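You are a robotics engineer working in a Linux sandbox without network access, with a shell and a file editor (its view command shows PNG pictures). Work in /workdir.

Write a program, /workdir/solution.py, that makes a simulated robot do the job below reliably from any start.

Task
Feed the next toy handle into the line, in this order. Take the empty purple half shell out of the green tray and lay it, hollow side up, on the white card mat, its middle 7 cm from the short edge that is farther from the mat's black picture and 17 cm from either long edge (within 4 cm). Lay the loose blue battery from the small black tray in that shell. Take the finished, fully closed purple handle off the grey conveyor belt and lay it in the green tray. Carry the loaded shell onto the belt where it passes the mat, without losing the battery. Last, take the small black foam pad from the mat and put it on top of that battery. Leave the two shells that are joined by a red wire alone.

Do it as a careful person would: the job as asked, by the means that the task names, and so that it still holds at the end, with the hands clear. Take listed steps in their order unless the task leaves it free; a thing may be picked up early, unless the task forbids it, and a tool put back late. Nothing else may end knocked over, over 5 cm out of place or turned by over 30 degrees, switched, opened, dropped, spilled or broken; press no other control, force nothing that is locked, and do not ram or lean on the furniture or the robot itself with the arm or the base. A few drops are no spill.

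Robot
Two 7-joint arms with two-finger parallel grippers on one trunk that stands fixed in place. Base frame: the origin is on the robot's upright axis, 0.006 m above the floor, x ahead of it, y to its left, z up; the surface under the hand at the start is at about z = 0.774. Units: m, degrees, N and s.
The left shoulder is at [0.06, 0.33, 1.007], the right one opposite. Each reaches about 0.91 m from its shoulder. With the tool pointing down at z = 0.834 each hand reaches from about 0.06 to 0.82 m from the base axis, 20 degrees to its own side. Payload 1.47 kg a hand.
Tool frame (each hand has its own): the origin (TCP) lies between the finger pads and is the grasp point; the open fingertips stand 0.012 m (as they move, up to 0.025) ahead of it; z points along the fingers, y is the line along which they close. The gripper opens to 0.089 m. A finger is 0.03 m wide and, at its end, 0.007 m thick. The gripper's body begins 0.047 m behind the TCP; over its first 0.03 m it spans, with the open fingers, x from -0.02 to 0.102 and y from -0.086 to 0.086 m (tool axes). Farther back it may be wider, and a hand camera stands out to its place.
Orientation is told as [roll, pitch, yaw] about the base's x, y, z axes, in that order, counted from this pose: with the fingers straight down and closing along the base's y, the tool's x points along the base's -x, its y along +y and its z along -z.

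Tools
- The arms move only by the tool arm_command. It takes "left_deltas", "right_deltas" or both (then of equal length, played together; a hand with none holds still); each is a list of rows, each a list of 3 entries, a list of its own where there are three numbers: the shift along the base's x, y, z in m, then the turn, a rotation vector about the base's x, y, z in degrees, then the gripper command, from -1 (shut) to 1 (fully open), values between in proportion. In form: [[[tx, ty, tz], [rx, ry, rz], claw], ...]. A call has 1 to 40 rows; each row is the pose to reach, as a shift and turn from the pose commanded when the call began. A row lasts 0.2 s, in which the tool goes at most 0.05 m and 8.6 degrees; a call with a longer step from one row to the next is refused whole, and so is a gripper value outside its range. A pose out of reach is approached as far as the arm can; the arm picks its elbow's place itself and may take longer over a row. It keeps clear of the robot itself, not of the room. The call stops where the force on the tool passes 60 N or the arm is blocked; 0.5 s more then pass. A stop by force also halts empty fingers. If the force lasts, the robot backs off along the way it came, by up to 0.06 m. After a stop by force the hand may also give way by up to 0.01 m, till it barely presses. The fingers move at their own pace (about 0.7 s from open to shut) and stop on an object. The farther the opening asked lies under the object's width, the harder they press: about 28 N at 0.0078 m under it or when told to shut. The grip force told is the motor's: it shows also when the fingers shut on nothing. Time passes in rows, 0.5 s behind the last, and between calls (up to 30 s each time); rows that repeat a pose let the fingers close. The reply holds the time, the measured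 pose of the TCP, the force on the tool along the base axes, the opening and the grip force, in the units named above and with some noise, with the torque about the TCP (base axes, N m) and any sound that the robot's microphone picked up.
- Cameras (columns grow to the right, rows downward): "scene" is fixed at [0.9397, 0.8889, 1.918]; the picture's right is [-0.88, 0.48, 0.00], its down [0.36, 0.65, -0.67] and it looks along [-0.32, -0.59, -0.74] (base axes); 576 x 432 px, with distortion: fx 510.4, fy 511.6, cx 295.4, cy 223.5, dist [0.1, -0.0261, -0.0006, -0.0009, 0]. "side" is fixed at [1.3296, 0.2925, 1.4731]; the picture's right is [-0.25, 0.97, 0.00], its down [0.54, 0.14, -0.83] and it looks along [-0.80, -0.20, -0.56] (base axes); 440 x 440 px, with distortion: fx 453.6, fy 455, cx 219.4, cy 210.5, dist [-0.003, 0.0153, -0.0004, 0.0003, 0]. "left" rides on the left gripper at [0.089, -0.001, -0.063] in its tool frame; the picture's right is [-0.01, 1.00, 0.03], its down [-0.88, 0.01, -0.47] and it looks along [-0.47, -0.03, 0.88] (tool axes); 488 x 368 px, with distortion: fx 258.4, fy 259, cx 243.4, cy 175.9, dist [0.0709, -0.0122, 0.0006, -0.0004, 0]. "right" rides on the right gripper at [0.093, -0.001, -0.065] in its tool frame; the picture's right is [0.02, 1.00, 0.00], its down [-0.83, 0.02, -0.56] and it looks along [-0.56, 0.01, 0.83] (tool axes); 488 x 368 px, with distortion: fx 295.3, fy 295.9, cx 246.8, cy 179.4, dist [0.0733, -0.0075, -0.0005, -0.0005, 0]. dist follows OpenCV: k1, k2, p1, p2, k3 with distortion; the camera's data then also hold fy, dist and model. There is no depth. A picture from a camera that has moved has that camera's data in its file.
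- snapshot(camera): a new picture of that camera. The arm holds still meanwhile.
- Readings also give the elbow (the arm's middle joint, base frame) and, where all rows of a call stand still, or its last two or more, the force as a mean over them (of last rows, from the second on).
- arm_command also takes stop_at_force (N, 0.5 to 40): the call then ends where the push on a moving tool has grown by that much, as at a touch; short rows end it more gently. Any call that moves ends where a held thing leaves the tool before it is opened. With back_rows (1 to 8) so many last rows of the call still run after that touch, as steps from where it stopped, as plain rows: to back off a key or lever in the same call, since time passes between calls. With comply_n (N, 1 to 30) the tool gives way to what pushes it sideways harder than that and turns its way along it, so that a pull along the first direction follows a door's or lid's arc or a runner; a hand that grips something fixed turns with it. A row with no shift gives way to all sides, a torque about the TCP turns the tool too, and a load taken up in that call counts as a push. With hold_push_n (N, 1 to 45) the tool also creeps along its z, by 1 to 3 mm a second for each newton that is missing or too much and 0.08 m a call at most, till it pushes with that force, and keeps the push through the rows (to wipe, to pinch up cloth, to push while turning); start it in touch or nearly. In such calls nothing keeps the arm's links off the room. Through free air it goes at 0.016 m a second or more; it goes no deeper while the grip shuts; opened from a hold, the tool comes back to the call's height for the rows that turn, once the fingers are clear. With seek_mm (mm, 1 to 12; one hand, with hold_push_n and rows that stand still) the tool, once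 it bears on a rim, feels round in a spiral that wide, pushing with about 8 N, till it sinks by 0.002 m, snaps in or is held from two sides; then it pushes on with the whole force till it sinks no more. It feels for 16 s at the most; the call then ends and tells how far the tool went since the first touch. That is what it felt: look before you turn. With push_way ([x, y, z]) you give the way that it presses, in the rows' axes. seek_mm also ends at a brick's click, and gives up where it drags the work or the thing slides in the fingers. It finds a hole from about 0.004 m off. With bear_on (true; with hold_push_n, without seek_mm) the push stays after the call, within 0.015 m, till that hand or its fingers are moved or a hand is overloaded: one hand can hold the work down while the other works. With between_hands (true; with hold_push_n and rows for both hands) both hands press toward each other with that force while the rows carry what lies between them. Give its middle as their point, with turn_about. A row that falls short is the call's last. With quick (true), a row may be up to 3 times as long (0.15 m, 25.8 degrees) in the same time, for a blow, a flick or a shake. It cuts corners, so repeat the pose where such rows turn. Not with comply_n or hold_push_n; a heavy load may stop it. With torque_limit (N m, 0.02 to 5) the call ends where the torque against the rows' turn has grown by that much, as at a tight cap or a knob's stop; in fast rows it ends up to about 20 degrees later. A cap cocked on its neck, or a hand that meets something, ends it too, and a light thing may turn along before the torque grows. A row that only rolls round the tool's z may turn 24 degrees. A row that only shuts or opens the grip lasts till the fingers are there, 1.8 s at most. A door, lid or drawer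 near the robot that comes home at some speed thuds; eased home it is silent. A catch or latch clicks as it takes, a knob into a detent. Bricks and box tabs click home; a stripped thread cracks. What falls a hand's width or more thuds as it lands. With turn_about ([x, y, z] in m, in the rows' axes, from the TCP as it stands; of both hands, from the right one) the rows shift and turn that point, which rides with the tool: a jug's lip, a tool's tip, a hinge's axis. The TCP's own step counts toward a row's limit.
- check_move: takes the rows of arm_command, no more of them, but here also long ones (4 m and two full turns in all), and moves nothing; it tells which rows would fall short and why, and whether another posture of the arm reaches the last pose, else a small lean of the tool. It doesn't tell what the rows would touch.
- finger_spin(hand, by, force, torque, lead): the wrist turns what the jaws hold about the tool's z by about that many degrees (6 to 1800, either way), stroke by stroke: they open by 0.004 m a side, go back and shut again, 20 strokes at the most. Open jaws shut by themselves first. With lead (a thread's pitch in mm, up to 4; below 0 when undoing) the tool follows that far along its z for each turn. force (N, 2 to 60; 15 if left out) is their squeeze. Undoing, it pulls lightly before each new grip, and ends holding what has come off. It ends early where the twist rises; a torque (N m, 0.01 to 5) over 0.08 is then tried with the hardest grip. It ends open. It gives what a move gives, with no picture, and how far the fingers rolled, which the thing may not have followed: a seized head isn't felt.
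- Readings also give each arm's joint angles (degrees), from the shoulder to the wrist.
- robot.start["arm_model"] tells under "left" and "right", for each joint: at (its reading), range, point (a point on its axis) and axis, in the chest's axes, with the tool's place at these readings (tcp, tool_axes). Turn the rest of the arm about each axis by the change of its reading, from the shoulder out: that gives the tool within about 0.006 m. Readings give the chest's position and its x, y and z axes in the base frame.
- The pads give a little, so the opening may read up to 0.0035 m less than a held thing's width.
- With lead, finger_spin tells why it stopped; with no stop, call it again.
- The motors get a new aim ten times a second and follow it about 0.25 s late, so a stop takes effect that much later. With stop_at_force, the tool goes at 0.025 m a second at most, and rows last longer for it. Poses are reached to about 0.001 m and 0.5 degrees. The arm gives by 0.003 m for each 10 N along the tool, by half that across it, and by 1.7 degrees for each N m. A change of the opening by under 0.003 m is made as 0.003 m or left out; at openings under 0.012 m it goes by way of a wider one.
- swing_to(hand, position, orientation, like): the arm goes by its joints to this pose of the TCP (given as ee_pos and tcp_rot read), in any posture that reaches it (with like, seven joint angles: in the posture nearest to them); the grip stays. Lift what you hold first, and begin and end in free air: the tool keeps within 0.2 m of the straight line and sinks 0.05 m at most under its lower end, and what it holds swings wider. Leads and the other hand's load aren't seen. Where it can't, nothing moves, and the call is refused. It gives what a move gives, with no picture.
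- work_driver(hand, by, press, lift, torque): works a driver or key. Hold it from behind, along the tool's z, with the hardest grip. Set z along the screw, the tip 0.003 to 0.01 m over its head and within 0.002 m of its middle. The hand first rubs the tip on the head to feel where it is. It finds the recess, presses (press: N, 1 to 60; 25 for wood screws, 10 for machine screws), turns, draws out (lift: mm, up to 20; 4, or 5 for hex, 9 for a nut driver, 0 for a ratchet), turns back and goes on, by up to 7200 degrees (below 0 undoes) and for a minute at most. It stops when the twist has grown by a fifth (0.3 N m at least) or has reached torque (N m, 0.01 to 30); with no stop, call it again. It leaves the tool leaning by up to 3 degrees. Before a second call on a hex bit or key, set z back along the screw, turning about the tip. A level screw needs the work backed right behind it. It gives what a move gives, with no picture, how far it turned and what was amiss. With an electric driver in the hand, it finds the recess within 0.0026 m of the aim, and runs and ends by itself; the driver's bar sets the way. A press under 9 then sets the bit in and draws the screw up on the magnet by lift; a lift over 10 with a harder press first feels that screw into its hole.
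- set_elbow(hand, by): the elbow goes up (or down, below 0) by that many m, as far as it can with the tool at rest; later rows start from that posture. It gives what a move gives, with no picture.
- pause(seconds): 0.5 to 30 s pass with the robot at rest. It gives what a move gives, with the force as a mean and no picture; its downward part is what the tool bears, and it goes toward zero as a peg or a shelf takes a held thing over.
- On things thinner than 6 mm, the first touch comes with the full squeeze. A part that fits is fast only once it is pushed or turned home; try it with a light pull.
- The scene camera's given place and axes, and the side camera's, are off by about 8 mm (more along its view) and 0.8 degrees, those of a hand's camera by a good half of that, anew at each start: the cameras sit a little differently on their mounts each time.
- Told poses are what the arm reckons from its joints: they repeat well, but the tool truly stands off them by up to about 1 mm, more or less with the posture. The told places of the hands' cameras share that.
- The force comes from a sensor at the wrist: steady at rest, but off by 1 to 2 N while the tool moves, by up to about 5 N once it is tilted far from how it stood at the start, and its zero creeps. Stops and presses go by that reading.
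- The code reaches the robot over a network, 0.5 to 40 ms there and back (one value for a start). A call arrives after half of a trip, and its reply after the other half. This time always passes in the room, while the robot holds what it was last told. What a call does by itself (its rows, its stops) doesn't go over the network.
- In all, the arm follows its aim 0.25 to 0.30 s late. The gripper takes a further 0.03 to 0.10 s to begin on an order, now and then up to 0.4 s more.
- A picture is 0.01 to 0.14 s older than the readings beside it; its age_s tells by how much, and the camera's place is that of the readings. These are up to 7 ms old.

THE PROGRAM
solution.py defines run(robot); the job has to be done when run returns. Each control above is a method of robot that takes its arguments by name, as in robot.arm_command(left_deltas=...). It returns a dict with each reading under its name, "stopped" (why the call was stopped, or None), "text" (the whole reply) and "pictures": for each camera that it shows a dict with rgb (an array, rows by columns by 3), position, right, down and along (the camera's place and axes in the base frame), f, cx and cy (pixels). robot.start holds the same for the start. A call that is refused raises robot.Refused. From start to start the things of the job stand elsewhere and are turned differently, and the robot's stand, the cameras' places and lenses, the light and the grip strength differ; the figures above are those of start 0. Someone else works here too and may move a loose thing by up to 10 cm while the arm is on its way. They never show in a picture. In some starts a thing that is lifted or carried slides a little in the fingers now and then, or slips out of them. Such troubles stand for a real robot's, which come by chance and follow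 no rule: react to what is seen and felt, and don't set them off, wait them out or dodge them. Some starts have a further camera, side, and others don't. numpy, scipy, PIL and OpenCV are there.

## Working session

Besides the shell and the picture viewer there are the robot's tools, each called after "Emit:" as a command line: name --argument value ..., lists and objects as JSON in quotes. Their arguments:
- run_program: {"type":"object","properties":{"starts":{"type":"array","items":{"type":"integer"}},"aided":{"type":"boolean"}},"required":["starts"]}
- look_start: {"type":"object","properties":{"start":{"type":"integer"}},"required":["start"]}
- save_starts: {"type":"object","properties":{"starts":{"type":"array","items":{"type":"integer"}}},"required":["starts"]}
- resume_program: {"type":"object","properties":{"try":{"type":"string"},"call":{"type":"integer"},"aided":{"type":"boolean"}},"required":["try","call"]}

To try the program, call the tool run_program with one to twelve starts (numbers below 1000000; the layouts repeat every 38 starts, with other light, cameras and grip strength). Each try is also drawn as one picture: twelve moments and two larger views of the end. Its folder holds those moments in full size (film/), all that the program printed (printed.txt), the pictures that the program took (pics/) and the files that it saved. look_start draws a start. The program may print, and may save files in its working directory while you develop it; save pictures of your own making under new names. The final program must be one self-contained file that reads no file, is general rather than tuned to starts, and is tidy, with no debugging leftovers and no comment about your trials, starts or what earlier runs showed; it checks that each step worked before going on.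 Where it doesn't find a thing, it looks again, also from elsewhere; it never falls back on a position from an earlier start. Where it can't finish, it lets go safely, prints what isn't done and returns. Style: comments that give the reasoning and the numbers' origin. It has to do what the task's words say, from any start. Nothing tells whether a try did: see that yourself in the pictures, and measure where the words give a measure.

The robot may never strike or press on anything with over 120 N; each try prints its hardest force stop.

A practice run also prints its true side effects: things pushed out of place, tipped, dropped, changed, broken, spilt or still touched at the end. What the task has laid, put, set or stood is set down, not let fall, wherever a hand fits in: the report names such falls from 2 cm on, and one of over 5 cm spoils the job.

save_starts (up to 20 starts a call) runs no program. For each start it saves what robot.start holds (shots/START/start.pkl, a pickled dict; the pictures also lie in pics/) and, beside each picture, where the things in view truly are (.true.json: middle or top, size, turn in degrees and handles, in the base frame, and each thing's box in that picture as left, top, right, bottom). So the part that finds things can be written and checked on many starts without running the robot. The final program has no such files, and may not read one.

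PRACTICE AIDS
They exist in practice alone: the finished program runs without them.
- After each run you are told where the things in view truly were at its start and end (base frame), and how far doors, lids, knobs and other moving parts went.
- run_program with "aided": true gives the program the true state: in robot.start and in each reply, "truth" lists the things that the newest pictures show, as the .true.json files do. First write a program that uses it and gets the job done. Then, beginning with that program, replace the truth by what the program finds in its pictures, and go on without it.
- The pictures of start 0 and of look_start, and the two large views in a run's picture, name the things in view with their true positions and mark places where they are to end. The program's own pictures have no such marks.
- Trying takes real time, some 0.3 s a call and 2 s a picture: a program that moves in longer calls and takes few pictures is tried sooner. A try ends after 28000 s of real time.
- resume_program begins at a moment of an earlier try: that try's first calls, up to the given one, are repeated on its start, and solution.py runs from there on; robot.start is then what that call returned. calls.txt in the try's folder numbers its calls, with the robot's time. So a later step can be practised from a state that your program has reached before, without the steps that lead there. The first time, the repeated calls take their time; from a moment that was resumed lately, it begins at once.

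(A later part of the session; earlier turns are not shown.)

```bash
cd /workdir && cat dev/p2.py
```

```text
# ------------------------------------------------------------------------------------------ hands
# A hand's pose has its origin at the TCP, x toward the hand camera, y along the closing line and
# z back along the fingers. So frame(at, yaw) is a hand that points straight down.

OPEN = 0.089
TOUCH = 3       # N; over the 1 to 2 N by which the reading is off while the tool moves
HOUSING = [box((-0.020, 0.102), (-0.086, 0.086), (0.047, 0.077)),
           box((-0.045, 0.115), (-0.075, 0.075), (0.077, 0.120)),
           box((-0.055, 0.055), (-0.055, 0.055), (0.120, 0.250))]


class Mishap(Exception):
    """Something went otherwise than planned; the step starts over with a fresh look."""


def fingertip(width):
    """How far the fingertips stand ahead of the TCP. The fingers swing on 55 mm links, which
    gives the stated 0.012 when open and 0.025 when nearly shut."""
    return np.sqrt(0.055 ** 2 - (width / 2 - 0.009) ** 2) - 0.030


def fingers(width):
    """Both fingers as boxes: pad plates, their backings, the knuckles."""
    tip, face = -fingertip(width), width / 2
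    pieces = [box((-0.015, 0.015), (face, face + 0.0073), (tip + 0.001, tip + 0.040)),
              box((-0.0074, 0.0074), (face, face + 0.014), (tip + 0.011, tip + 0.045)),
              box((-0.018, 0.018), (face, face + 0.023), (tip + 0.039, tip + 0.070)),
              box((-0.018, 0.018), (face, face + 0.033), (tip + 0.050, tip + 0.070))]
    return [piece * (1, side, 1) for piece in pieces for side in (-1, 1)]


def tips_at(at, yaw, lean, width):
    """Hand pose with the middle of the pads over at and the fingers' lowest corner at its height.
    A lean raises the camera and draws the wrist back, which lengthens the reach."""
    slant = 0.015 * np.sin(np.radians(lean))    # the pads are 30 mm square
    return frame(at, yaw) @ frame((slant, 0, abs(slant)), 0, -lean) @ frame(fingertip(width) * UP)


def room(pose, width, points):
    """Distance from the gripper, with the space between its jaws, to the nearest of the points."""
    own, parts = into(pose, points), fingers(width)
    pieces = [np.vstack(pair) for pair in zip(parts[::2], parts[1::2])] + HOUSING
    return min(np.maximum(piece.min(0) - own, own - piece.max(0)).max(axis=1).min()
               for piece in pieces)


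class Grip:
    """A way to take a thing that is width across: the openings to come down (wide), hold (holds,
    tried in turn) and let go (loose) with, and the hand poses to choose from, best first, in a
    level frame on the ground under the thing. With turn 90 the jaws close on its ends. By default
    the tips stop 2.7 mm over the ground: clear of it, yet under the battery's widest line."""

    def __init__(self, width, wide, loose, holds=(0,), shifts=(0,), leans=(0,), skews=(0,), turn=0,
                 height=0.0027):
        self.width, self.wide, self.loose, self.holds = width, wide, loose, holds
        choices = sorted(product(shifts, leans, skews, (0, 180)),
                         key=lambda c: 1.2 * shifts.index(c[0]) + leans.index(c[1]) + abs(c[2]) / 5)
        # Skewed jaws swing the thing into line as they close, so it is then held without skew.
        self.poses = [[frame(yaw=turn) @ tips_at((shift, 0, height), flip + yaw, lean, width)
                       for yaw in (skew, 0)] for shift, lean, skew, flip in choices]


LEANS = (0, 12, -10, 20, 30)
ASIDE = (0, 0.008, -0.008, 0.015, -0.015)   # up to half a finger's width
SHELL_SIDES = Grip(0.036, 0.052, 0.046, shifts=(0.005, 0.025, -0.015, 0.045), leans=LEANS)
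# Leaning, so that only a corner of the finger dips in, 3.5 mm deep, between the bay's two ribs.
SHELL_WALL = Grip(0.002, 0.010, 0.010, leans=(15, -15, 20, 25, 30), height=RIM - 0.0035)
HANDLE_SIDES = Grip(0.035, 0.070, 0.050, shifts=(0, -0.02, -0.04),
                    leans=(0, 15, -10, 25, 35, 43, 50), skews=(0, -15, 15, -30, 30))
# Opened to 21 mm the fingers just fit into the black tray; 17 mm frees the cell over the shell.
BATTERY_UPRIGHT = Grip(0.014, 0.021, 0.017)
BATTERY_SIDES = Grip(0.014, 0.021, 0.017, leans=LEANS)
BATTERY_ENDS = Grip(0.050, 0.060, 0.056, shifts=ASIDE, turn=90)
BATTERY_BACK = Grip(0.007, 0.007, 0.007, height=0.020)
OVER_RIM = Grip(0, 0, 0, height=RIM + 0.004)
# Foam that is squeezed by much more than 3 mm jumps when it is let go. The second opening is for
# a pad that stands on its narrow face.
PAD_SIDES = Grip(0.0144, 0.028, 0.022, holds=(0.0118, 0.0087), leans=LEANS)
PAD_ENDS = Grip(0.035, 0.048, 0.042, holds=(0.031,), shifts=ASIDE, leans=LEANS, turn=90)

# The thing goes from the ground frame start to the ground frame goal; taken and held are the
# hand's poses in these two frames.
Plan = namedtuple("Plan", "thing grip hand start taken goal held")


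class Hand:
    def __init__(self, robot, name):
        side = 1 if name == "left" else -1
        self.robot, self.name = robot, name
        self.shoulder = np.array([0.06, 0.33 * side, 1.007])
        self.home = frame(self.shoulder + (0.22, 0.32 * side, 0.04))    # out of the other's way
        self.ready = frame(self.shoulder + (0.44, 0, 0.04))             # the upper arm is upright
        self.note(robot.start)
        self.aim, self.opening = self.pose, self.width
        # The last joint tells which way round the wrist is wound; the arms are mirror images.
        self.heading = self.unwound(self.pose, side * self.joints[6])
        self.mount_error, self.cast = np.eye(4), None
        self.load = None    # the thing held
        self.sits = None    # its pose in the hand's frame
        self.shunned = []   # poses that the arm turned out not to get to
        self.mount = np.linalg.inv(self.pose) @ self.see().pose

    def note(self, reply):
        roll, pitch, yaw = reply[self.name + "_tcp_rot"]
        self.pose = frame(reply[self.name + "_ee_pos"], yaw, pitch, roll) @ frame(yaw=180)
        self.width = reply[self.name + "_width"]
        self.squeeze = reply[self.name + "_finger_force"]
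        self.joints = reply[self.name + "_joint angles"]
        self.stopped = reply.get("stopped") or ""

    def holds(self):
        """Empty fingers either meet, or rest at the opening asked with 0.3 N at most. Foam may push
        back with little more, which noise can hide, so a low reading is taken again."""
        for _ in range(12):
            if self.squeeze > 0.35:
                return self.width > 0.002
            self.note(self.robot.pause(seconds=0.5))
        return False

    def wound(self):
        """Where the upper arm passes the upright, the first and third joints may wind against each
        other by half a turn, which leaves the first one near its end at 175 degrees."""
        return abs(self.joints[0]) > 120 or abs(self.joints[2]) > 90

    def wrist(self, pose):
        return out_of(pose, 0.247 * UP) - self.shoulder

    def unwound(self, pose, twist=0):
        """The pose's yaw, give or take full turns, nearest to that twist against the arm."""
        x, y, _ = self.wrist(pose)
        straight = np.degrees(np.arctan2(y, x)) + twist
        return straight + wrap(yaw_of(pose) - straight)

    def reaches(self, pose):
        """From the arm's link lengths: the wrist's pivot is 0.247 behind the TCP and 0.076 beside
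        the tool's axis, and can be 0.16 to 0.64 from the shoulder. Margins are kept to that, to
        the first joint's axis, and to the end of the last joint, where the elbow would swing."""
        wrist = self.wrist(pose)
        x, y, z = wrist @ pose[:3, :3]
        stretch = np.hypot(np.hypot(x, y) - 0.076, z)
        return (0.19 < stretch < 0.627 and np.hypot(*wrist[:2]) > 0.19 and wrist[0] > 0.12
                and origin(pose)[0] > 0.2 and abs(np.degrees(np.arctan2(y, x))) < 130
                and all(np.linalg.norm(wrist - self.wrist(bad)) > 0.02 for bad in self.shunned))

    def send(self, poses, **options):
        claw = min(2 * self.opening / OPEN - 1, 1.0)
        rows = [[(origin(pose) - origin(self.aim)).tolist(),
                 Rotation.from_matrix(pose[:3, :3] @ self.aim[:3, :3].T)
                 .as_rotvec(degrees=True).tolist(), claw] for pose in poses]
        # The last row is repeated because the arm follows its aim late.
        self.note(self.robot.arm_command(**{self.name + "_deltas": rows + rows[-1:]}, **options))
        arrived = not self.stopped and np.linalg.norm(origin(self.pose) - origin(poses[-1])) < 0.005
        self.aim = poses[-1] if arrived else self.pose
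        self.heading += wrap(yaw_of(self.aim) - self.heading)
        if self.load and not self.holds():
            lost, self.load = self.load, None
            lost.pose = self.pose @ self.sits
            raise Mishap(f"the {lost.name} slipped out of the fingers")
        return arrived

    def move(self, goal, speed=0.2, touch=None):
        """Go straight to the goal. With touch, stop at that force; tells whether it got there."""
        options = {"stop_at_force": touch} if touch else {}
        first = np.r_[origin(self.aim), self.heading, angles(self.aim)[1:]]
        way = np.r_[origin(goal), self.unwound(goal), angles(goal)[1:]] - first
        # A row lasts 0.2 s and may turn 8.6 degrees; 20 rows keep a call under half a turn.
        count = int(max(np.linalg.norm(way[:3]) / (0.2 * speed), np.abs(way[3:]).sum() / 8)) + 1
        rows = [frame(row[:3], *row[3:]) for row in np.linspace(first, first + way, count + 1)[1:]]
        arrived = all(self.send(rows[k:k + 20], **options) for k in range(0, count, 20))
        if "left the tool" in self.stopped:     # told also when the tips only rested on a thing
            return self.move(goal, speed, touch)
        if not arrived and not touch:
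            if not self.wound():
                self.shunned.append(goal)
            raise Mishap(f"the {self.name} arm was held up")
        return arrived

    def unwind(self):
        """Swing to the ready pose in the plain posture, with the whole arm in one upright plane."""
        self.note(self.robot.swing_to(hand=self.name, position=origin(self.ready).tolist(),
                                      orientation=[0, 0, 180], like=[0, 0, 0, 100, 0, 80, 0]))
        arrived = np.abs(self.pose - self.ready).max() < 0.015
        self.aim = self.ready if arrived else self.pose
        self.heading = yaw_of(self.aim)

    def rise(self, by, speed=0.1):
        self.move(shifted(self.aim, by * UP), speed)

    def grip(self, opening):
        if abs(opening - self.opening) > 0.001:
            self.opening = opening
            self.send([self.aim])

    def see(self):
        picture = self.robot.snapshot(camera=self.name)["pictures"][self.name]
        view = View(picture, self.mount_error, self.cast)
        view.hidden |= view.cover([out_of(self.pose, piece) for piece in fingers(self.width)], 3)
        if self.load and self.load.colour is blue:
            # The battery may slide along the pads, and its bay leaves only 2.5 mm to either side.
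            pose, share = fit(self.load, self.pose @ self.sits, view,
                              (0.004, 0.0003, 0.0003, 0.3, 1, 0.1), (24, 12, 6, 3, 2))
            if share > 0.6:
                self.sits = np.linalg.inv(self.pose) @ pose
        if self.load:
            view.hidden |= view.cover([np.vstack(self.load.solid(self.pose @ self.sits))], 8)
        return view

    def calibrate(self):
        """The camera's told place is some 4 mm and 0.5 degrees off, too much for the battery bay.
        Over the white mat, the outline of the hand's own fingertips shows by how much, and the
        mat itself shows the colour cast. Tells whether the outline was found."""
        view = View(self.robot.snapshot(camera=self.name)["pictures"][self.name])
        ends = [np.minimum(piece, (1, 1, 0.025 - fingertip(self.width)))
                for piece in fingers(self.width)[:4]]
        tips = Thing("fingertips", [into(view.pose, out_of(self.pose, end)) for end in ends], dark)
        # The long sides may hold the outline short of the tips, so it is started in several places.
        starts = [view.pose @ frame(at) for at in box((0,), (0, -0.007, 0.007), (0, -0.01, 0.01))]
        leeway = (0.004, 0.004, 0.007, 0.45, 0.45, 0.45)
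        fits = [fit(tips, start, view, leeway, (28, 16, 8, 4, 2, 2)) for start in starts]
        seen, share = max(fits, key=lambda one: one[1])
        self.mount_error, self.cast = np.linalg.inv(seen) @ view.pose, view.cast
        return share > 0.55
```

```bash
cd /workdir && cat dev/p3.py
```

```text
# -------------------------------------------------------------------------------------------- job

SHELL_SPOT = (-0.26 + 0.07, 0, 0)   # in the mat's frame: 7 cm from the edge away from the picture
PICTURE = (0.1, 0, 0)               # about the middle of the mat's black picture
MAT_EDGE = 0.17                     # from the mat's middle line to a long edge
TRAVEL = 0.11   # TCP over the bench: tips and load then clear the tray wall and the wire rest
CARRY = 0.07    # the same over mat and belt, where nothing stands higher than the hammer (0.034)
HOVER = 0.045   # over a grasp, where the camera sees all of the thing between the fingers
ROUNDS = 9      # of looking and doing that a step gets; it needs up to four without a mishap


class Job:
    def __init__(self, robot):
        self.robot = robot
        self.troubles = (Mishap, robot.Refused, ValueError, cv2.error)
        self.hands = [Hand(robot, "left"), Hand(robot, "right")]     # the one at work comes first
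        self.level = self.belt_level = 0.774    # as told, until they are measured
        self.mat, self.pad = mat_model(), pad_model()
        self.shell, self.handle, self.battery = shell_model(), handle_model(), battery_model()
        self.tray = tray_model("green tray", (0.117, 0.077), (0.123, 0.083), 0.043, green)
        self.dish = tray_model("black tray", (0.055, 0.0235), (0.0605, 0.029), 0.016,
                               black_on_bench)
        self.wired = np.zeros((0, 3))   # points of the two shells that are to be left alone
        self.belt_spot = None
        self.last_taken = None          # the plan by which a thing was last picked up

    # ---- where things are

    def belt_frame(self):
        """At the middle of the mat's far long edge, with x out onto the belt that passes there."""
        side = -np.sign(into(self.mat.pose, (0, 0, self.level))[1])
        return self.mat.pose @ frame((0, side * MAT_EDGE, 0), side * 90)

    def on_belt(self, pose):
        return self.mat.pose is not None and into(self.belt_frame(), origin(pose))[0] > 0

    def ground(self, pose):
        """The level frame on the ground under a pose."""
        height = self.belt_level if self.on_belt(pose) else self.level
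        return frame((*origin(pose)[:2], height), yaw_of(pose))

    def mat_spot(self):
        """Where the shell is to be loaded, with x across the mat."""
        return self.ground(self.mat.pose @ frame(SHELL_SPOT, 90))

    def under(self, thing):
        """The level frame that the thing lies on: the ground, or the shell's rim."""
        on_rim = thing is not self.shell and self.shell.covers(thing.pose)
        return shifted(self.ground(thing.pose), on_rim * RIM * UP)

    def walls(self, things, but):
        """Points of the wired pair and of these things, as far as they have been seen."""
        seen = [thing for thing in things if thing is not but and thing.pose is not None]
        return np.vstack([self.wired] + [out_of(self.ground(thing.pose) @ thing.lying, thing.walls)
                                         for thing in seen])

    def may_be(self, thing, pose):
        """Whether something that looks like the thing can be it, going by where it is. The wired
        pair has shells and a battery, too, and shell and handle have one footprint."""
        others = self.walls((self.shell, self.handle) if thing.colour is purple else (), thing)
        if thing.colour in (purple, blue) and np.mean(thing.gaps(pose, others) < 0.007) > 0.4:
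            return False
        return thing is not self.handle or thing.pose is not None or self.on_belt(pose)

    def obstacles(self, thing):
        """Points that the gripper must stay clear of while it handles the thing."""
        # Each arm's foot is a column 0.14 thick; its shoulder stands out farther.
        column = lathe([(z, 0.07 if z < 0.19 else 0.11) for z in np.arange(0, 0.3, 0.03)])[:, ::-1]
        feet = [column + (*hand.shoulder[:2], self.level) for hand in self.hands]
        walls = self.walls((self.tray, self.dish, self.shell, self.handle), thing)
        return np.vstack([walls] + feet + thing.snags)

    def free_places(self, thing, near):
        """Ground frames on the mat or the belt where the thing would have room for a finger on
        either side, the nearest first."""
        near, obstacles = self.ground(near), self.obstacles(thing)
        for shift in sorted(box((0, -0.06, 0.06, -0.12, 0.12), np.arange(-0.12, 0.13, 0.01), (0,)),
                            key=np.linalg.norm):
            place = self.ground(near @ frame(shift))
            corners = [place @ frame(corner) for corner in box((-0.03, 0.03), (-0.02, 0.02), (0,))]
            if ((all(map(self.mat.covers, corners)) or all(map(self.on_belt, corners)))
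                    and thing.gaps(place, obstacles).min() > thing.width / 2 + 0.028):
                yield place

    # ---- getting about

    def clear(self, hand, height=TRAVEL):
        """Straight up to the height at which the hand can travel."""
        missing = self.level + height - origin(hand.aim)[2]
        if missing > 0.005:
            hand.rise(missing)

    def park(self, hand):
        if apart(hand.aim, hand.home) > 0.01:
            self.clear(hand)
            # Up and in first, so that the way out passes well over the control box.
            hand.move(frame((hand.shoulder[0] + 0.36, (origin(hand.aim)[1] + hand.shoulder[1]) / 2,
                             origin(hand.home)[2])))
            hand.move(hand.home)

    def travel(self, hand, goal, speed):
        """Up, across and down to a pose in free air; a short way is gone straight. A load is
        kept low where it can be, so that it doesn't fall far if it slips."""
        if apart(hand.aim, goal) > 0.02 or abs(hand.unwound(goal) - hand.heading) > 15:
            low = hand.load and all(self.on_belt(end) or self.mat.covers(end)
                                    or self.dish.covers(end) for end in (hand.aim, goal))
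            height = CARRY if low else TRAVEL
            self.clear(hand, height)
            over = self.level + height - origin(goal)[2]
            if over > 0.005:
                hand.move(shifted(goal, over * UP), speed)
        hand.move(goal, speed)

    def straighten(self, hand):
        self.travel(hand, hand.ready, 0.2)
        hand.unwind()

    def go(self, hand, goal):
        """Travel, with the other arm out of the way, and so that an empty hand gets there in a
        posture from which it can go on."""
        speed = 0.15 if hand.load else 0.2
        if hand is not self.hands[0]:
            self.park(self.hands[0])
            self.hands.reverse()
        if apart(hand.aim, hand.home) < 0.01:
            hand.unwind()
        self.travel(hand, goal, speed)
        if hand.wound() and not hand.load:
            self.straighten(hand)
            self.travel(hand, goal, speed)

    # ---- looking and feeling

    def look(self, at, distance, turn=0):
        """A hand camera's view of the ground at a pose, if it can be along the pose's x (plus
        turn). None if no hand gets there."""
        spot = origin(self.ground(at))
        ahead = (0, -0.1 * distance, distance)  # a little over the middle, away from the fingers
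        choices = []
        for rank, hand in enumerate(self.hands[:1] if self.hands[0].load else self.hands):
            for yaw, lean in product(range(0, 360, 15), (0, 15, 30, 45)):
                pose = frame((0, 0, 0), yaw_of(at) + turn + yaw, -lean)
                pose = shifted(pose, spot - out_of(pose @ hand.mount, ahead))
                if hand.reaches(pose):
                    # In degrees off the view that is wanted; a change of hands counts as 40.
                    effort = (40 * rank + abs(wrap(yaw, 180)) + lean / 2
                              + abs(hand.unwound(pose) - hand.heading) / 20)
                    choices.append((effort, hand, pose))
        if not choices:
            return None
        _, hand, pose = min(choices, key=lambda choice: choice[0])
        self.go(hand, pose)
        if not hand.load:
            hand.grip(OPEN)
        return hand.see()

    def fixed_views(self):
        for name in ("scene", "side"):
            if name in self.robot.start["pictures"]:
                yield View(self.robot.snapshot(camera=name)["pictures"][name])

    def wide_views(self, near, radius, distance):
        """Ever more views of an area."""
        if radius > 0.45:   # more than a hand camera takes in
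            yield from self.fixed_views()
        for x, y in ((0, 0), (0, -0.2), (0, 0.2), (0.2, 0), (-0.15, 0)):
            view = self.look(frame(origin(near) + (x, y, 0)), distance)
            if view:
                yield view
        if not self.hands[0].load:
            self.park(self.hands[0])
        yield from self.fixed_views()

    def guesses(self, thing, view, near, radius):
        """Poses within the radius at which the thing may lie, best first."""
        middle = out_of(self.ground(near), thing.rest * UP)
        found = (search_block(thing, [view], middle, radius) if thing is self.pad
                 else search(thing, view, middle, radius))
        if thing.pose is not None:  # of two alike, the one nearer to where it was
            found.sort(key=lambda one: 3 * apart(one[1], near) - one[0])
        poses = [self.ground(pose) @ thing.lying for match, pose in found if match > FAIR_MATCH]
        return [pose for pose in poses if self.may_be(thing, pose)]

    def spot(self, thing, view, near, radius):
        """Look for the thing in one close view and note its pose. Tells whether it is there."""
        flat = (0.01, 0.01, 0.0003, 10, 0.2, 0.5)
        askew = (0.01, 0.01, 0.006, 10, 4, 4)   # propped on something, or the level is unknown
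        # The side walls of a large thing put its footprint off by up to 2 cm.
        spans = (24, 12, 6, 3, 2) if thing.width > 0.1 else (12, 6, 3, 2)
        for guess in self.guesses(thing, view, near, radius):
            # The footprint may not tell the ends apart; the outline does.
            ways = [guess, frame(origin(guess), yaw_of(guess) + 180, angles(guess)[1])]
            pose, share = guess, 0
            for leeway, way in product((flat, askew), ways[:thing.period // 180]):
                if share < GOOD_FIT:
                    pose, share = max((pose, share), fit(thing, way, view, leeway, spans),
                                      key=lambda one: one[1])
            if share > FAIR_FIT and not (thing is self.handle and ribbed(view, pose)):
                thing.pose = pose
                return True
        return False

    def spot_pad(self, view, near, radius):
        """Like spot(). With a second view, from the side, the pad matches by 0.5 or more and
        printed look-alikes by 0.35 at most."""
        views = [view, self.look(near, 0.2, 90) or view]
        middle = out_of(self.ground(near), self.pad.rest * UP)
        match, pose = search_block(self.pad, views, middle, radius)[0]
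        seen = match > 0.4
        if seen:
            self.pad.pose = pose
        return seen

    def still_there(self, thing, view):
        """Whether a closer view shows the thing where it was; if so, its pose is refined. From so
        near, the camera sees well across the thing but not along it."""
        if thing is self.pad:
            seen = any(match > 0.25 and apart(pose, thing.pose) < 0.008
                       for match, pose in search_block(thing, [view], origin(thing.pose), 0.005))
        else:
            leeway = (0.0004, 0.002, 0.0003, 2, 0.2, 0.5)
            pose, share = fit(thing, thing.pose, view, leeway, (8, 4, 3))
            seen = share > WEAK_FIT
            thing.pose = pose if seen else thing.pose
        # Glare may spoil this view every time; finding the thing there once more overrules it.
        seen = seen or (thing.doubted is not None and apart(thing.pose, thing.doubted) < 0.004)
        thing.doubted = None if seen else thing.pose
        return seen

    def find(self, thing, near=None, radius=0.35, turn=0):
        """Look for the thing where it was, then ever more widely round there (or round near, the
        first time). Returns a close view of it."""
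        def places():
            if thing.pose is not None:
                yield middle
            for wide in self.wide_views(middle, radius, min(0.25 + thing.length, 0.4)):
                yield from self.guesses(thing, wide, middle, radius)

        middle = near if thing.pose is None else thing.pose
        for place in places():
            for _ in range(3):
                # A close view is searched as far as someone may have moved the thing, and a bit.
                view = self.look(place, 0.19 + thing.length / 2, turn)
                if not view or not (self.spot_pad(view, place, 0.13) if thing is self.pad
                                    else self.spot(thing, view, place, 0.13)):
                    break
                if apart(thing.pose, place) < 0.06:
                    return view
                place = thing.pose      # too far off the picture's middle to be measured well
        raise Mishap(f"the {thing.name} is nowhere to be seen")

    def feel_level(self, hand, spot, lean=0):
        """Height of the ground at a free spot, by touching it with shut fingers."""
        tips = spot @ tips_at((0, 0, 0), 0, lean, 0)
        self.go(hand, shifted(tips, 0.035 * UP))
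        hand.grip(0)
        if hand.move(shifted(tips, -0.03 * UP), 0.012, TOUCH):
            raise Mishap("no ground was felt where it was seen")
        level = (origin(spot) + origin(hand.pose) - origin(tips))[2]
        hand.rise(0.02)
        return level

    # ---- taking and laying down

    def possible(self, thing, hand, pose, opening):
        """Whether the hand reaches the pose, can lift from there and has 1.5 mm of room."""
        return (hand.reaches(pose) and hand.reaches(shifted(pose, (TRAVEL - 0.025) * UP))
                and room(pose, opening, self.obstacles(thing)) > 0.0015)

    def plan(self, thing, grip, start, goals):
        """The best plan for bringing the thing to one of the goals; None if there is none."""
        for (taken, held), hand in product(grip.poses, self.hands):
            if self.possible(thing, hand, start @ taken, grip.wide):
                for goal in goals:
                    if self.possible(thing, hand, goal @ held, grip.loose):
                        return Plan(thing, grip, hand, start, taken, goal, held)
        return None

    def last_plan(self, thing, grip, start, goals):
        """Like plan(), where no other way is left. The failed grasps then get another chance."""
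        thing.snags = []
        plan = self.plan(thing, grip, start, goals)
        if not plan:
            raise Mishap(f"no hand can get at the {thing.name}")
        return plan

    def hover(self, plan):
        """Go just over the grasp and see that the thing is still there. Returns the grasp, brought
< truncated lines 291-339 >
...):
            self.go(hand, shifted(self.ground(base.pose) @ seat @ plan.held, over * UP))
            if self.still_there(base, hand.see()):
                return plan._replace(goal=self.ground(base.pose) @ seat)
            self.find(base)
            seat = next((way for way in (seat, seat @ frame(yaw=180)) if self.possible(
                thing, hand, self.ground(base.pose) @ way @ plan.held, grip.loose)), None)
            if seat is None:
                break
        raise Mishap(f"the {base.name} isn't where it was seen")

    def lay_in_tray(self, plan):
        self.lay(self.home_in(plan, self.tray, TRAVEL - 0.025))

    def lay_in_shell(self, plan):
        """Put the load at its goal in the shell, to within a millimetre: from just over it, one
        picture shows both the shell and how the load sits in the fingers."""
        hand, plan = plan.hand, self.home_in(plan, self.shell, 0.04)
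        slid = origin(plan.held @ hand.sits)[0]
        # Under 1.5 mm, the picture is less sure than the grasp was.
        pose = plan.goal @ frame((-slid * (abs(slid) > 0.0015), 0, 0)) @ plan.held
        hand.move(shifted(pose, 0.01 * UP), 0.08)
        if not hand.move(pose, 0.01, TOUCH):
            hand.rise(0.003)
        self.let_go(plan)

    def bring(self, thing, grip, goals, lay, stops=(), stop_grip=None):
        """Take the thing and lay it at one of the goals, either way round. Where no one grasp
        does for both ends, it is laid at one of the stops, from which the next round goes on."""
        start, goals = self.under(thing), thing.both_ways(goals)
        plan = self.plan(thing, grip, start, goals)
        if not plan:
            stops = islice((stop for stop in stops if self.plan(thing, grip, stop, goals)), 15)
            plan = self.last_plan(thing, stop_grip or grip, start, thing.both_ways(stops))
            lay = self.lay
        self.take(plan)
        lay(plan)

    def bring_shell(self, goals):
        """Like bring(); but where no finger fits beside the shell, it is first slid free."""
        shell = self.shell
        plan = self.plan(shell, SHELL_SIDES, self.under(shell), shell.both_ways(goals))
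        if plan:
            self.take(plan)
            self.lay(plan)
        elif self.tray.covers(shell.pose):
            self.draw_shell(self.tray.pose)
        else:
            self.draw_shell(next(self.free_places(shell, shell.pose), goals[0]))

    # ---- sliding things that the fingers can't get round

    def draw_shell(self, toward):
        """Slide the shell sideways, away from the wall that it lies against. If merely pushed it
        would roll, so its free wall is pinched, beside the battery bay."""
        start = self.ground(self.shell.pose)
        off = np.clip(into(start, origin(toward))[1], -0.07, 0.07)
        wall = frame((BAY, 0.0164 * np.sign(off), 0))
        goals = [start @ wall @ frame((0, part * off, 0)) for part in (0.9, 0.7, 0.5)]
        plan = self.last_plan(self.shell, SHELL_WALL, start @ wall, goals)
        hand, pose = plan.hand, self.hover(plan)
        hand.move(shifted(pose, 0.012 * UP), 0.025, TOUCH)
        hand.move(pose, 0.01, TOUCH)
        if origin(hand.pose)[2] > origin(pose)[2] + 0.002:
            raise Mishap("the fingers didn't get into the shell")
        hand.grip(0)
        way = origin(plan.goal) - origin(plan.start)
        hand.move(shifted(hand.aim, way + 0.001 * UP), 0.025, 2 * TOUCH)
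        self.let_go(plan._replace(goal=shifted(start, way)))

    def draw_battery(self):
        """The black tray's floor is hardly wider than the opened fingers, so the battery is slid
        onto its middle line, with its back caught in the gap between the fingertips."""
        along, across, _ = into(self.dish.pose, origin(self.battery.pose))
        middle = self.ground(self.dish.pose @ frame((along, 0, 0)))
        plan = self.last_plan(self.battery, BATTERY_BACK, self.ground(self.battery.pose),
                              self.battery.both_ways([middle])[:1])
        # More than 15 mm off the middle line, the outer finger would land on the tray's rim.
        inward = (np.clip(across, -0.015, 0.015) - across) * middle[:3, 1]
        hand, pose = plan.hand, shifted(self.hover(plan), inward)
        if not hand.move(pose, 0.025, TOUCH) or hand.move(shifted(pose, -0.012 * UP), 0.006, TOUCH):
            raise Mishap("the fingertips didn't come to rest on the battery")
        hand.rise(-0.0007)  # by the arm's give, a press of some 2 N
        sunk = (origin(hand.aim) - origin(pose)) * UP
        hand.move(shifted(plan.goal @ plan.held, sunk), 0.01, 2 * TOUCH)
        self.battery.pose = middle
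        hand.rise(0.02, 0.04)

    def seat_battery(self):
        """The battery lies with one end up on a stop of the bay. Shut fingers sweep along just over
        the rim and push that end till it drops in, under their reach."""
        along = into(self.shell.pose, origin(self.battery.pose))[0]
        side = np.sign(along - BAY)
        start, end = (self.ground(self.shell.pose) @ frame((x, 0, 0), 90)
                      for x in (along + side * 0.04, BAY + side * 0.027))
        plan = self.plan(self.battery, OVER_RIM, start, [end])
        if plan:
            self.go(plan.hand, shifted(start @ plan.held, 0.02 * UP))
            plan.hand.grip(0)
            if plan.hand.move(start @ plan.held, 0.025, TOUCH):
                plan.hand.move(end @ plan.held, 0.01, TOUCH)
            plan.hand.rise(0.02, 0.04)

    # ---- what lies in the shell; it is looked at from the side, so that a thing that lies too
    # high isn't mistaken for one that lies too far along

    def battery_in_shell(self):
        view = self.find(self.shell, turn=90)
        match, pose = search(self.battery, view, origin(self.shell.pose) - 0.005 * UP, 0.08)[0]
        along, across, _ = into(self.shell.pose, origin(pose))
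        pose, share = fit(self.battery, self.shell.pose @ frame((along, 0, -0.006)), view,
                          (0.004, 0.0003, 0.005, 0.3, 8, 0.1))
        if match < FAIR_MATCH or abs(across) > 0.012 or share < FAIR_FIT:
            return False
        self.battery.pose = pose
        return True

    def pad_on_shell(self):
        view = self.find(self.shell, turn=90)
        seat = self.shell.pose @ frame((BAY, 0, self.pad.rest))
        others = [pose for _, pose in search_block(self.pad, [view], origin(seat), 0.08)]
        for guess in [seat] + others:
            pose, share = fit(self.pad, guess, view, (0.005, 0.003, 0.0005, 8, 1, 3), (8, 4, 2))
            if share > GOOD_FIT and self.shell.covers(pose):
                self.pad.pose = pose
                return True
        return False

    # ---- the steps; each looks, and either finds its work done (True) or does something about it

    def survey(self):
        """Find the mat and the green tray, calibrate the cameras, measure the bench's height."""
        self.stand_back()
        bench = frame((0.5, 0, 0))  # with the radius below, all that the hands reach
        self.find(self.mat, bench, 0.6, 90)
        spot = frame(out_of(self.mat.pose, SHELL_SPOT), yaw_of(self.belt_frame()))
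        levels = []
        for hand in list(self.hands):
            self.go(hand, shifted(spot, 0.07 * UP))
            hand.grip(0.04)
            if not hand.calibrate():
                raise Mishap(f"the {hand.name} camera doesn't see its fingers")
            levels.append(self.feel_level(hand, spot))
            spot[2, 3] = self.level = self.belt_level = np.mean(levels)
            if len(levels) == 1:    # the mat once more, now that level and camera are known
                self.note_wired(self.find(self.mat, turn=90))
        self.find(self.tray, bench, 0.6)
        return True

    def note_wired(self, view):
        """Whatever is purple beside the mat's picture before the work begins is the wired pair."""
        xs, ys = np.arange(-0.25, 0.02, 0.004), np.arange(-MAT_EDGE, MAT_EDGE, 0.004)
        grid = out_of(self.mat.pose, box(xs, ys, (0.015,))).reshape(len(xs), len(ys), 3)
        mask = (sample(purple(view), view.project(grid)) > 0).astype(np.uint8)
        points = grid[cv2.morphologyEx(mask, cv2.MORPH_OPEN, np.ones((3, 3), np.uint8)) > 0]
        self.wired = np.vstack([points, points + 0.01 * UP])    # it is 23 mm high

    def shell_to_mat(self):
        view = self.find(self.shell, self.tray.pose, 0.2)
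        if apart(self.shell.pose, self.tray.pose) < 0.15:
            self.spot(self.tray, view, self.tray.pose, 0.12)
        spot = self.mat_spot()
        if apart(self.shell.pose, spot) < 0.02:     # half of what is allowed
            if not ribbed(view, self.shell.pose):
                raise Mishap("the shell doesn't lie hollow side up")
            return True
        self.bring_shell([spot @ frame(yaw=yaw) for yaw in (0, 15, -15)])
        return False

    def battery_to_shell(self):
        battery = self.battery
        if battery.pose is not None and not self.dish.covers(battery.pose):
            if self.battery_in_shell():
                # Seated, it seems to slope by under 5 degrees; up on a stop, by about 10.
                along = into(self.shell.pose, origin(battery.pose))[0]
                if abs(angles(battery.pose)[1]) < 7 and abs(along - BAY) < 0.006:
                    return True
                self.seat_battery()
                return self.battery_in_shell()
        between = frame((origin(self.shell.pose) + origin(self.tray.pose)) / 2)
        view = self.find(battery, between, 0.4)
        if not self.spot(self.dish, view, battery.pose, 0.06) and self.dish.pose is None:
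            self.find(self.dish, battery.pose, 0.2)
        # The fingers don't fit into the cradle: they stop just over the rim, and the battery
        # settles the last centimetre.
        goals = [self.ground(self.shell.pose) @ frame((BAY, 0, RIM - 0.001))]
        if self.dish.covers(battery.pose) and not self.plan(
                battery, BATTERY_UPRIGHT, self.under(battery), battery.both_ways(goals)):
            self.draw_battery()
        else:
            self.bring(battery, BATTERY_SIDES, goals, self.lay_in_shell,
                       self.free_places(battery, self.mat_spot()), BATTERY_ENDS)
        return False

    def handle_to_tray(self):
        belt = self.belt_frame()
        view = self.find(self.handle, belt @ frame((0.15, 0, 0)), 0.46)
        if apart(self.handle.pose, self.tray.pose) < 0.2:
            self.spot(self.tray, view, self.tray.pose, 0.12)
        if all(self.tray.covers(self.handle.pose @ frame((x, 0, 0))) for x in (-0.09, 0.09)):
            return True
        goals = [self.ground(self.tray.pose @ frame((x, 0, 0), yaw))
                 for x in (0, 0.015, -0.015) for yaw in (0, 14, -14, 28, -28)]
        # Too far for the hand that reaches the tray, it is first moved along the belt.
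        along = into(belt, origin(self.tray.pose))[1]
        stops = [self.ground(belt @ frame((0.12, along + shift, 0), yaw))
                 for shift in (0.15, 0.05, 0.25) for yaw in (0, 20, -20, 40, 60)]
        self.bring(self.handle, HANDLE_SIDES, goals, self.lay_in_tray, stops)
        return False

    def shell_to_belt(self):
        if self.belt_spot is None:
            self.choose_belt_spot()
        if not self.battery_to_shell():     # this looks at shell and battery, before and after
            return False
        if apart(self.shell.pose, self.belt_spot) < 0.015:
            return True
        self.bring_shell([self.belt_spot])
        return False

    def choose_belt_spot(self):
        """A place in front of the mat, as near to the belt's middle (15 cm out) as lets the pad be
        brought there, too: along the belt, or else across it, where a leaning hand gets farther."""
        belt = self.belt_frame()
        spots = [self.ground(belt @ frame((out, along, 0), yaw))
                 for yaw, least in ((90, 0.1), (-90, 0.1), (0, 0.13))
                 for out in np.arange(0.16, least - 0.005, -0.01) for along in (-0.05, 0, 0.05)]
        plan = self.plan(self.pad, PAD_SIDES, self.ground(self.mat.pose @ frame(PICTURE)), spots)
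        if not plan:
            raise Mishap("no hand reaches the belt")
        spot = shifted(plan.goal, -0.01 * belt[:3, 0])  # some reach to spare
        yaw, pitch, _ = angles(plan.held)
        level = self.feel_level(plan.hand, spot @ frame(yaw=yaw), -pitch)
        if level > self.level + 0.01:
            raise Mishap("something lies on the belt where the shell is to go")
        self.belt_level = level
        self.belt_spot = self.ground(spot)

    def pad_to_battery(self):
        if self.pad.pose is not None and self.pad_on_shell():
            along, across, _ = into(self.shell.pose, origin(self.pad.pose))
            if abs(along - BAY) < 0.012 and abs(across) < 0.006:    # its middle is over the cell
                return True
        else:
            self.find(self.pad, self.mat.pose @ frame(PICTURE), 0.25)
        # The pad would roll on the round cell. A little off the middle, its edge bears on a rib;
        # standing on its narrow face, it has to be turned for that.
        on_edge = abs(self.pad.pose[2, 1]) > 0.7
        seat = frame((BAY + 0.003, 0.0018, RIM + 0.0015), 15 * on_edge)
        self.bring(self.pad, PAD_SIDES, [self.ground(self.shell.pose) @ seat], self.lay_in_shell,
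                   self.free_places(self.pad, self.mat_spot()), PAD_ENDS)
        return False

    def stand_back(self):
        for hand in self.hands:
            self.park(hand)
        return True

    def recover(self):
        """Put whatever is still held back where it was, and get the hand clear."""
        hand, plan = self.hands[0], self.last_taken
        try:
            if hand.load:
                self.lay(plan._replace(goal=plan.start, held=plan.taken))
            self.clear(hand)
            if hand.wound():
                self.straighten(hand)
        except self.troubles as trouble:
            print("While getting clear:", trouble)

    def complete(self, step):
        for _ in range(ROUNDS):
            try:
                if step():
                    return True
            except self.troubles as trouble:
                print("Trying again:", trouble)
                self.recover()
        return False


def run(robot):
    job = Job(robot)
    steps = [("find the mat and the green tray", job.survey),
             ("lay the empty shell on the mat", job.shell_to_mat),
             ("lay the battery in the shell", job.battery_to_shell),
             ("lay the finished handle in the green tray", job.handle_to_tray),
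             ("carry the loaded shell onto the belt", job.shell_to_belt),
             ("put the foam pad on the battery", job.pad_to_battery)]
    while steps and job.complete(steps[0][1]):
        steps.pop(0)
    job.complete(job.stand_back)
    print("Not done: " + "; ".join(words for words, _ in steps) if steps else "All steps are done.")
```

```bash
cd /workdir && sed -n 286,345p dev/p3.py; cat dev/wrap.py; cat dev/lg; cat dev/key; ls runs | tail -20
```

```text
            raise Mishap(f"no hand can get at the {thing.name}")
        return plan

    def hover(self, plan):
        """Go just over the grasp and see that the thing is still there. Returns the grasp, brought
        up to date."""
        thing, hand, grasp = plan.thing, plan.hand, plan.start @ plan.taken
        on_thing = np.linalg.inv(self.ground(thing.pose)) @ grasp
        self.go(hand, shifted(grasp, HOVER * UP))
        hand.grip(OPEN)
        if not self.still_there(thing, hand.see()):
            raise Mishap(f"the {thing.name} isn't where it was seen")
        hand.grip(plan.grip.wide)
        return self.ground(thing.pose) @ on_thing

    def take(self, plan):
        thing, grip, hand = plan[:3]
        grasp = self.hover(plan)
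        hand.move(shifted(grasp, 0.9 * HOVER * UP))
        if not hand.move(grasp, 0.025, TOUCH):
            hand.rise(0.002)    # the tips move ahead as they close
        # Stopped just short, it may lie on something; stopped high, a finger has landed on a rim.
        if origin(hand.pose)[2] - origin(grasp)[2] < 0.6 * thing.height:
            for opening in grip.holds:
                hand.grip(opening)
                if hand.holds() and (opening > 0 or abs(hand.width / grip.width - 1) < 0.16):
                    hand.load, hand.sits = thing, np.linalg.inv(plan.held) @ thing.lying
                    self.last_taken, thing.snags = plan, []
                    return
        hand.grip(grip.wide)
        tips = [plate[::2].mean(axis=0) for plate in fingers(grip.wide)[:2]]
        thing.snags.append(out_of(hand.pose, tips))
        raise Mishap(f"the fingers didn't close on the {thing.name}")

    def let_go(self, plan):
        plan.thing.pose, plan.hand.load = plan.goal @ plan.thing.lying, None
        plan.hand.grip(plan.grip.loose)
        plan.hand.rise(0.03, 0.04)

    def lay(self, plan):
        """Lower the load at its goal until it is felt to bear, and let go."""
        pose = plan.goal @ plan.held
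        self.go(plan.hand, shifted(pose, 0.02 * UP))
        plan.hand.move(shifted(pose, -0.007 * UP), 0.012, TOUCH)
        if plan.thing is self.pad:
            plan.hand.rise(0.002)   # pressed foam would jump
        self.let_go(plan)

    def home_in(self, plan, base, over):
        """Carry the load to that far over its goal in base and see that base is still there; if
        not, follow it. Returns the plan, brought up to date."""
        thing, grip, hand = plan[:3]
        seat = np.linalg.inv(self.ground(base.pose)) @ plan.goal
        for _ in range(3):
            self.go(hand, shifted(self.ground(base.pose) @ seat @ plan.held, over * UP))
            if self.still_there(base, hand.see()):
                return plan._replace(goal=self.ground(base.pose) @ seat)
            self.find(base)
            seat = next((way for way in (seat, seat @ frame(yaw=180)) if self.possible(
                thing, hand, self.ground(base.pose) @ way @ plan.held, grip.loose)), None)


# ======================= development logging =======================
import pickle, traceback, time
np.set_printoptions(precision=4,suppress=True,linewidth=220)
_LOG=open('log.txt','w'); _PICS=[]; _T={}; _J=[None]; _LAST={}
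_NAMES={'shell':'spare back shell','battery':'spare battery','handle':'finished handle number eleven','pad':'foam pad','green tray':'shell tray','black tray':'small parts tray','mat':'card mat_top'}
def _log(*a): _LOG.write(' '.join(map(str,a))+'\n'); _LOG.flush()
_print=print
def print(*a): _log('KEY PRINT',*a); _print(*a)
def _upd(d):
    for t in d.get('truth',[]): _T[t['name']+('_top' if 'top' in t else '')]=t
def _true(name):
    t=_T.get(_NAMES.get(name))
    if not t: return None
    if 'corners' in t:
        K=np.array(t['corners']); e=max((K[1]-K[0],K[2]-K[1]),key=np.linalg.norm); return frame(t['centre'],np.degrees(np.arctan2(e[1],e[0])))
    if name=='mat': return frame(t['top'],t['yaw']%180)
    return frame(t['centre'],t['yaw']+90)@frame({'shell':(-.0004,0,.0093),'handle':(-.0033,0,0),'green tray':(0,0,.022),'black tray':(0,0,.009)}.get(name,(0,0,0)))
class _Spy:
    def __init__(s,r): s.r=r; s.Refused=r.Refused; s.start=r.start; _upd(r.start); _LAST.update({k:v for k,v in r.start.items() if k!='pictures'})
    def __getattr__(s,n): return getattr(s.r,n)
    def arm_command(s,**kw):
        h='left' if 'left_deltas' in kw else 'right'; L=s.r.arm_command(**kw); _upd(L); _LAST.update(L)
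        _log(' ',h[0],L['time'],'n',len(kw[h+'_deltas']),L[h+'_ee_pos'],np.round(angles(frame((0,0,0),*L[h+'_tcp_rot'][::-1])@frame(yaw=180))).astype(int),'w',L[h+'_width'],L[h+'_finger_force'],'F',L[h+'_wrist_force'],'q',np.round(L[h+'_joint angles']).astype(int),'T' if 'stop_at_force' in kw else '',('TOUCH' if 'as was asked' in L['stopped'] else 'KEY '+L['stopped']) if L['stopped'] else '',*['KEY '+k+str(v) for k,v in L.items() if not k.startswith(('left_','right_','left joints','right joints','chest','t','pictures','stop'))])
        return L
    def pause(s,**kw):
        L=s.r.pause(**kw); _log('  pause',L['left_finger_force'],L['right_finger_force']); _LAST.update(L); return L
    def swing_to(s,**kw):
        L=s.r.swing_to(**kw); h=kw['hand']; _log('  swing',_LAST[h+'_joint angles'],'->',L['time'],L[h+'_ee_pos'],L[h+'_joint angles'],'KEY '+L['stopped'] if L['stopped'] else ''); _LAST.update(L); return L
    def snapshot(s,camera):
        d=s.r.snapshot(camera=camera); _upd(d); J=_J[0]; x={}
        if J:
            x={'level':J.level,'belt_level':J.belt_level,'poses':{t.name:t.pose for t in vars(J).values() if isinstance(t,Thing)}}
            for h in J.hands:
                if h.name==camera: x.update(mount_error=h.mount_error,cast=h.cast,hand=h.pose,width=h.width,load=h.load and h.load.name)
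        tag='/'.join(f.name for f in traceback.extract_stack()[:-1] if f.name in vars(Job) or f.name=='calibrate').replace('complete/','')
        _PICS.append((camera,tag,{**_LAST,**d,**x,'fits':[],'T':dict(_T)})); _log('snap',len(_PICS)-1,camera,tag)
        if x.get('load') and _true(x['load']) is not None: _log('    in hand',x['load'],np.round(into(x['hand'],origin(_true(x['load'])))*1e3,1),_T[_NAMES[x['load']]].get('tilt'))
        return d
_fit=fit
def fit(thing,pose,views,*a,**k):
    P,q=_fit(thing,pose,views,*a,**k); t=_true(thing.name)
    _log('    fit',thing.name,'q %.2f'%q,origin(P),np.round(angles(P),1),*(['err',np.round(into(t,origin(P))*1e3,1),'%.1f'%wrap(yaw_of(P)-yaw_of(t),thing.period)] if t is not None else []))
    _PICS[-1][2]['fits'].append((thing.name,thing.solid(P),q,P)); return P,q
_ribbed=ribbed
def ribbed(view,pose):
    lines = box(np.arange(-0.07, 0.04, 0.001), (-0.011, -0.009, -0.007, 0.007, 0.009, 0.011), (0,))
    light = sample(view.light, view.project(out_of(pose, lines))[None]).reshape(-1, 2, 3).mean(2)
    _log('    ribs',np.abs(2 * light[3:-3] - light[:-6] - light[6:]).mean(axis=0).min()); return _ribbed(view,pose)
_search=search
def search(thing,*a):
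    f=_search(thing,*a); _log('    search',thing.name,*['%.2f %s'%(m,np.round(origin(p)[:2],3)) for m,p in f if m>.15]); return f
_search_block=search_block
def search_block(thing,*a):
    f=_search_block(thing,*a); _log('    block',len(a[0]),*['%.2f %s'%(m,np.round(origin(p)[:2],3)) for m,p in f if m>.15]); return f
_complete=Job.complete
def complete(self,step):
    pickle.dump({'time':_LAST['time'],'cams':list(self.robot.start['pictures']),'poses':{k:t.pose for k,t in vars(self).items() if isinstance(t,Thing)},'vars':{k:v for k,v in vars(self).items() if isinstance(v,(float,bool,np.ndarray))},
      'hands':[(h.name,{k:getattr(h,k) for k in('mount_error','cast','aim','opening','heading')}) for h in self.hands]},open(f'state_{step.__name__.strip("<>")}.pkl','wb'))
    _J[0]=self; r=_complete(self,step); _log('KEY STEP',step.__name__,r,'t',_LAST['time']); return r
Job.complete=complete
_T0={}
def _spy_result(n):
    f=getattr(Job,n)
    def g(self):
        ok=f(self); r=ok and np.linalg.inv(self.shell.pose)@getattr(self,n.split('_')[0]).pose; _log('    LIES',n,ok and (np.round(origin(r)*1e3,1),np.round(angles(r),1))); return ok
    setattr(Job,n,g)
for _n in ('battery_in_shell','pad_on_shell'): _spy_result(_n)
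def _judge(s):
    if not _T: return
    s.snapshot('scene'); S,B,P,H,G=map(_true,('shell','battery','pad','handle','green tray')); belt=_T['conveyor belt_top']
    r=lambda a:np.round(a*1e3).astype(int)
    _log('KEY END shell',r(into(frame(belt['top'],belt['yaw']),origin(S))),_T['spare back shell']['tilt'],'bat',r(into(S,origin(B))),_T['spare battery']['tilt'],'pad',P is not None and r(into(S,origin(P))),_T.get('foam pad',{}).get('tilt'),'handle',r(into(G,origin(H))))
_run=run
def run(robot):
    try: s=_Spy(robot); _T0.update(_T); _run(s); _judge(s)
    except Exception: _log('KEY',traceback.format_exc()); raise
    finally: pickle.dump(_PICS,open('log.pkl','wb'))
#!/bin/bash
sed -n $2p /workdir/runs/$1/log.txt | sed -E 's/ q \[[^]]*\]//; s/, / /g; s/ +/ /g; s/\b0\././g' | cut -c1-${3:-150}
#!/bin/bash
cd /workdir/runs; n=${1:-$(ls | tail -1 | cut -d_ -f1)}
for d in ${n}_*; do echo "== $d: $(grep 'KEY STEP' $d/log.txt | awk '{printf "%s:%s@%d ", substr($3,1,9), substr($4,1,1), $6}')"; grep -n KEY $d/log.txt | grep -v 'KEY STEP' | grep -v 'All steps' | sed -E 's/: +[lr] [0-9.]+ n .*KEY/: /' | cut -c1-170 | head -${2:-8}; done
034_start3830
034_start3831
035_start3832
035_start3833
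035_start3834
035_start3835
036_start3836
036_start3837
037_start7600
037_start7602
037_start7622
037_start7624
037_start7626
037_start7628
037_start7629
037_start7630
037_start7631
037_start7632
037_start7635
037_start7637
```

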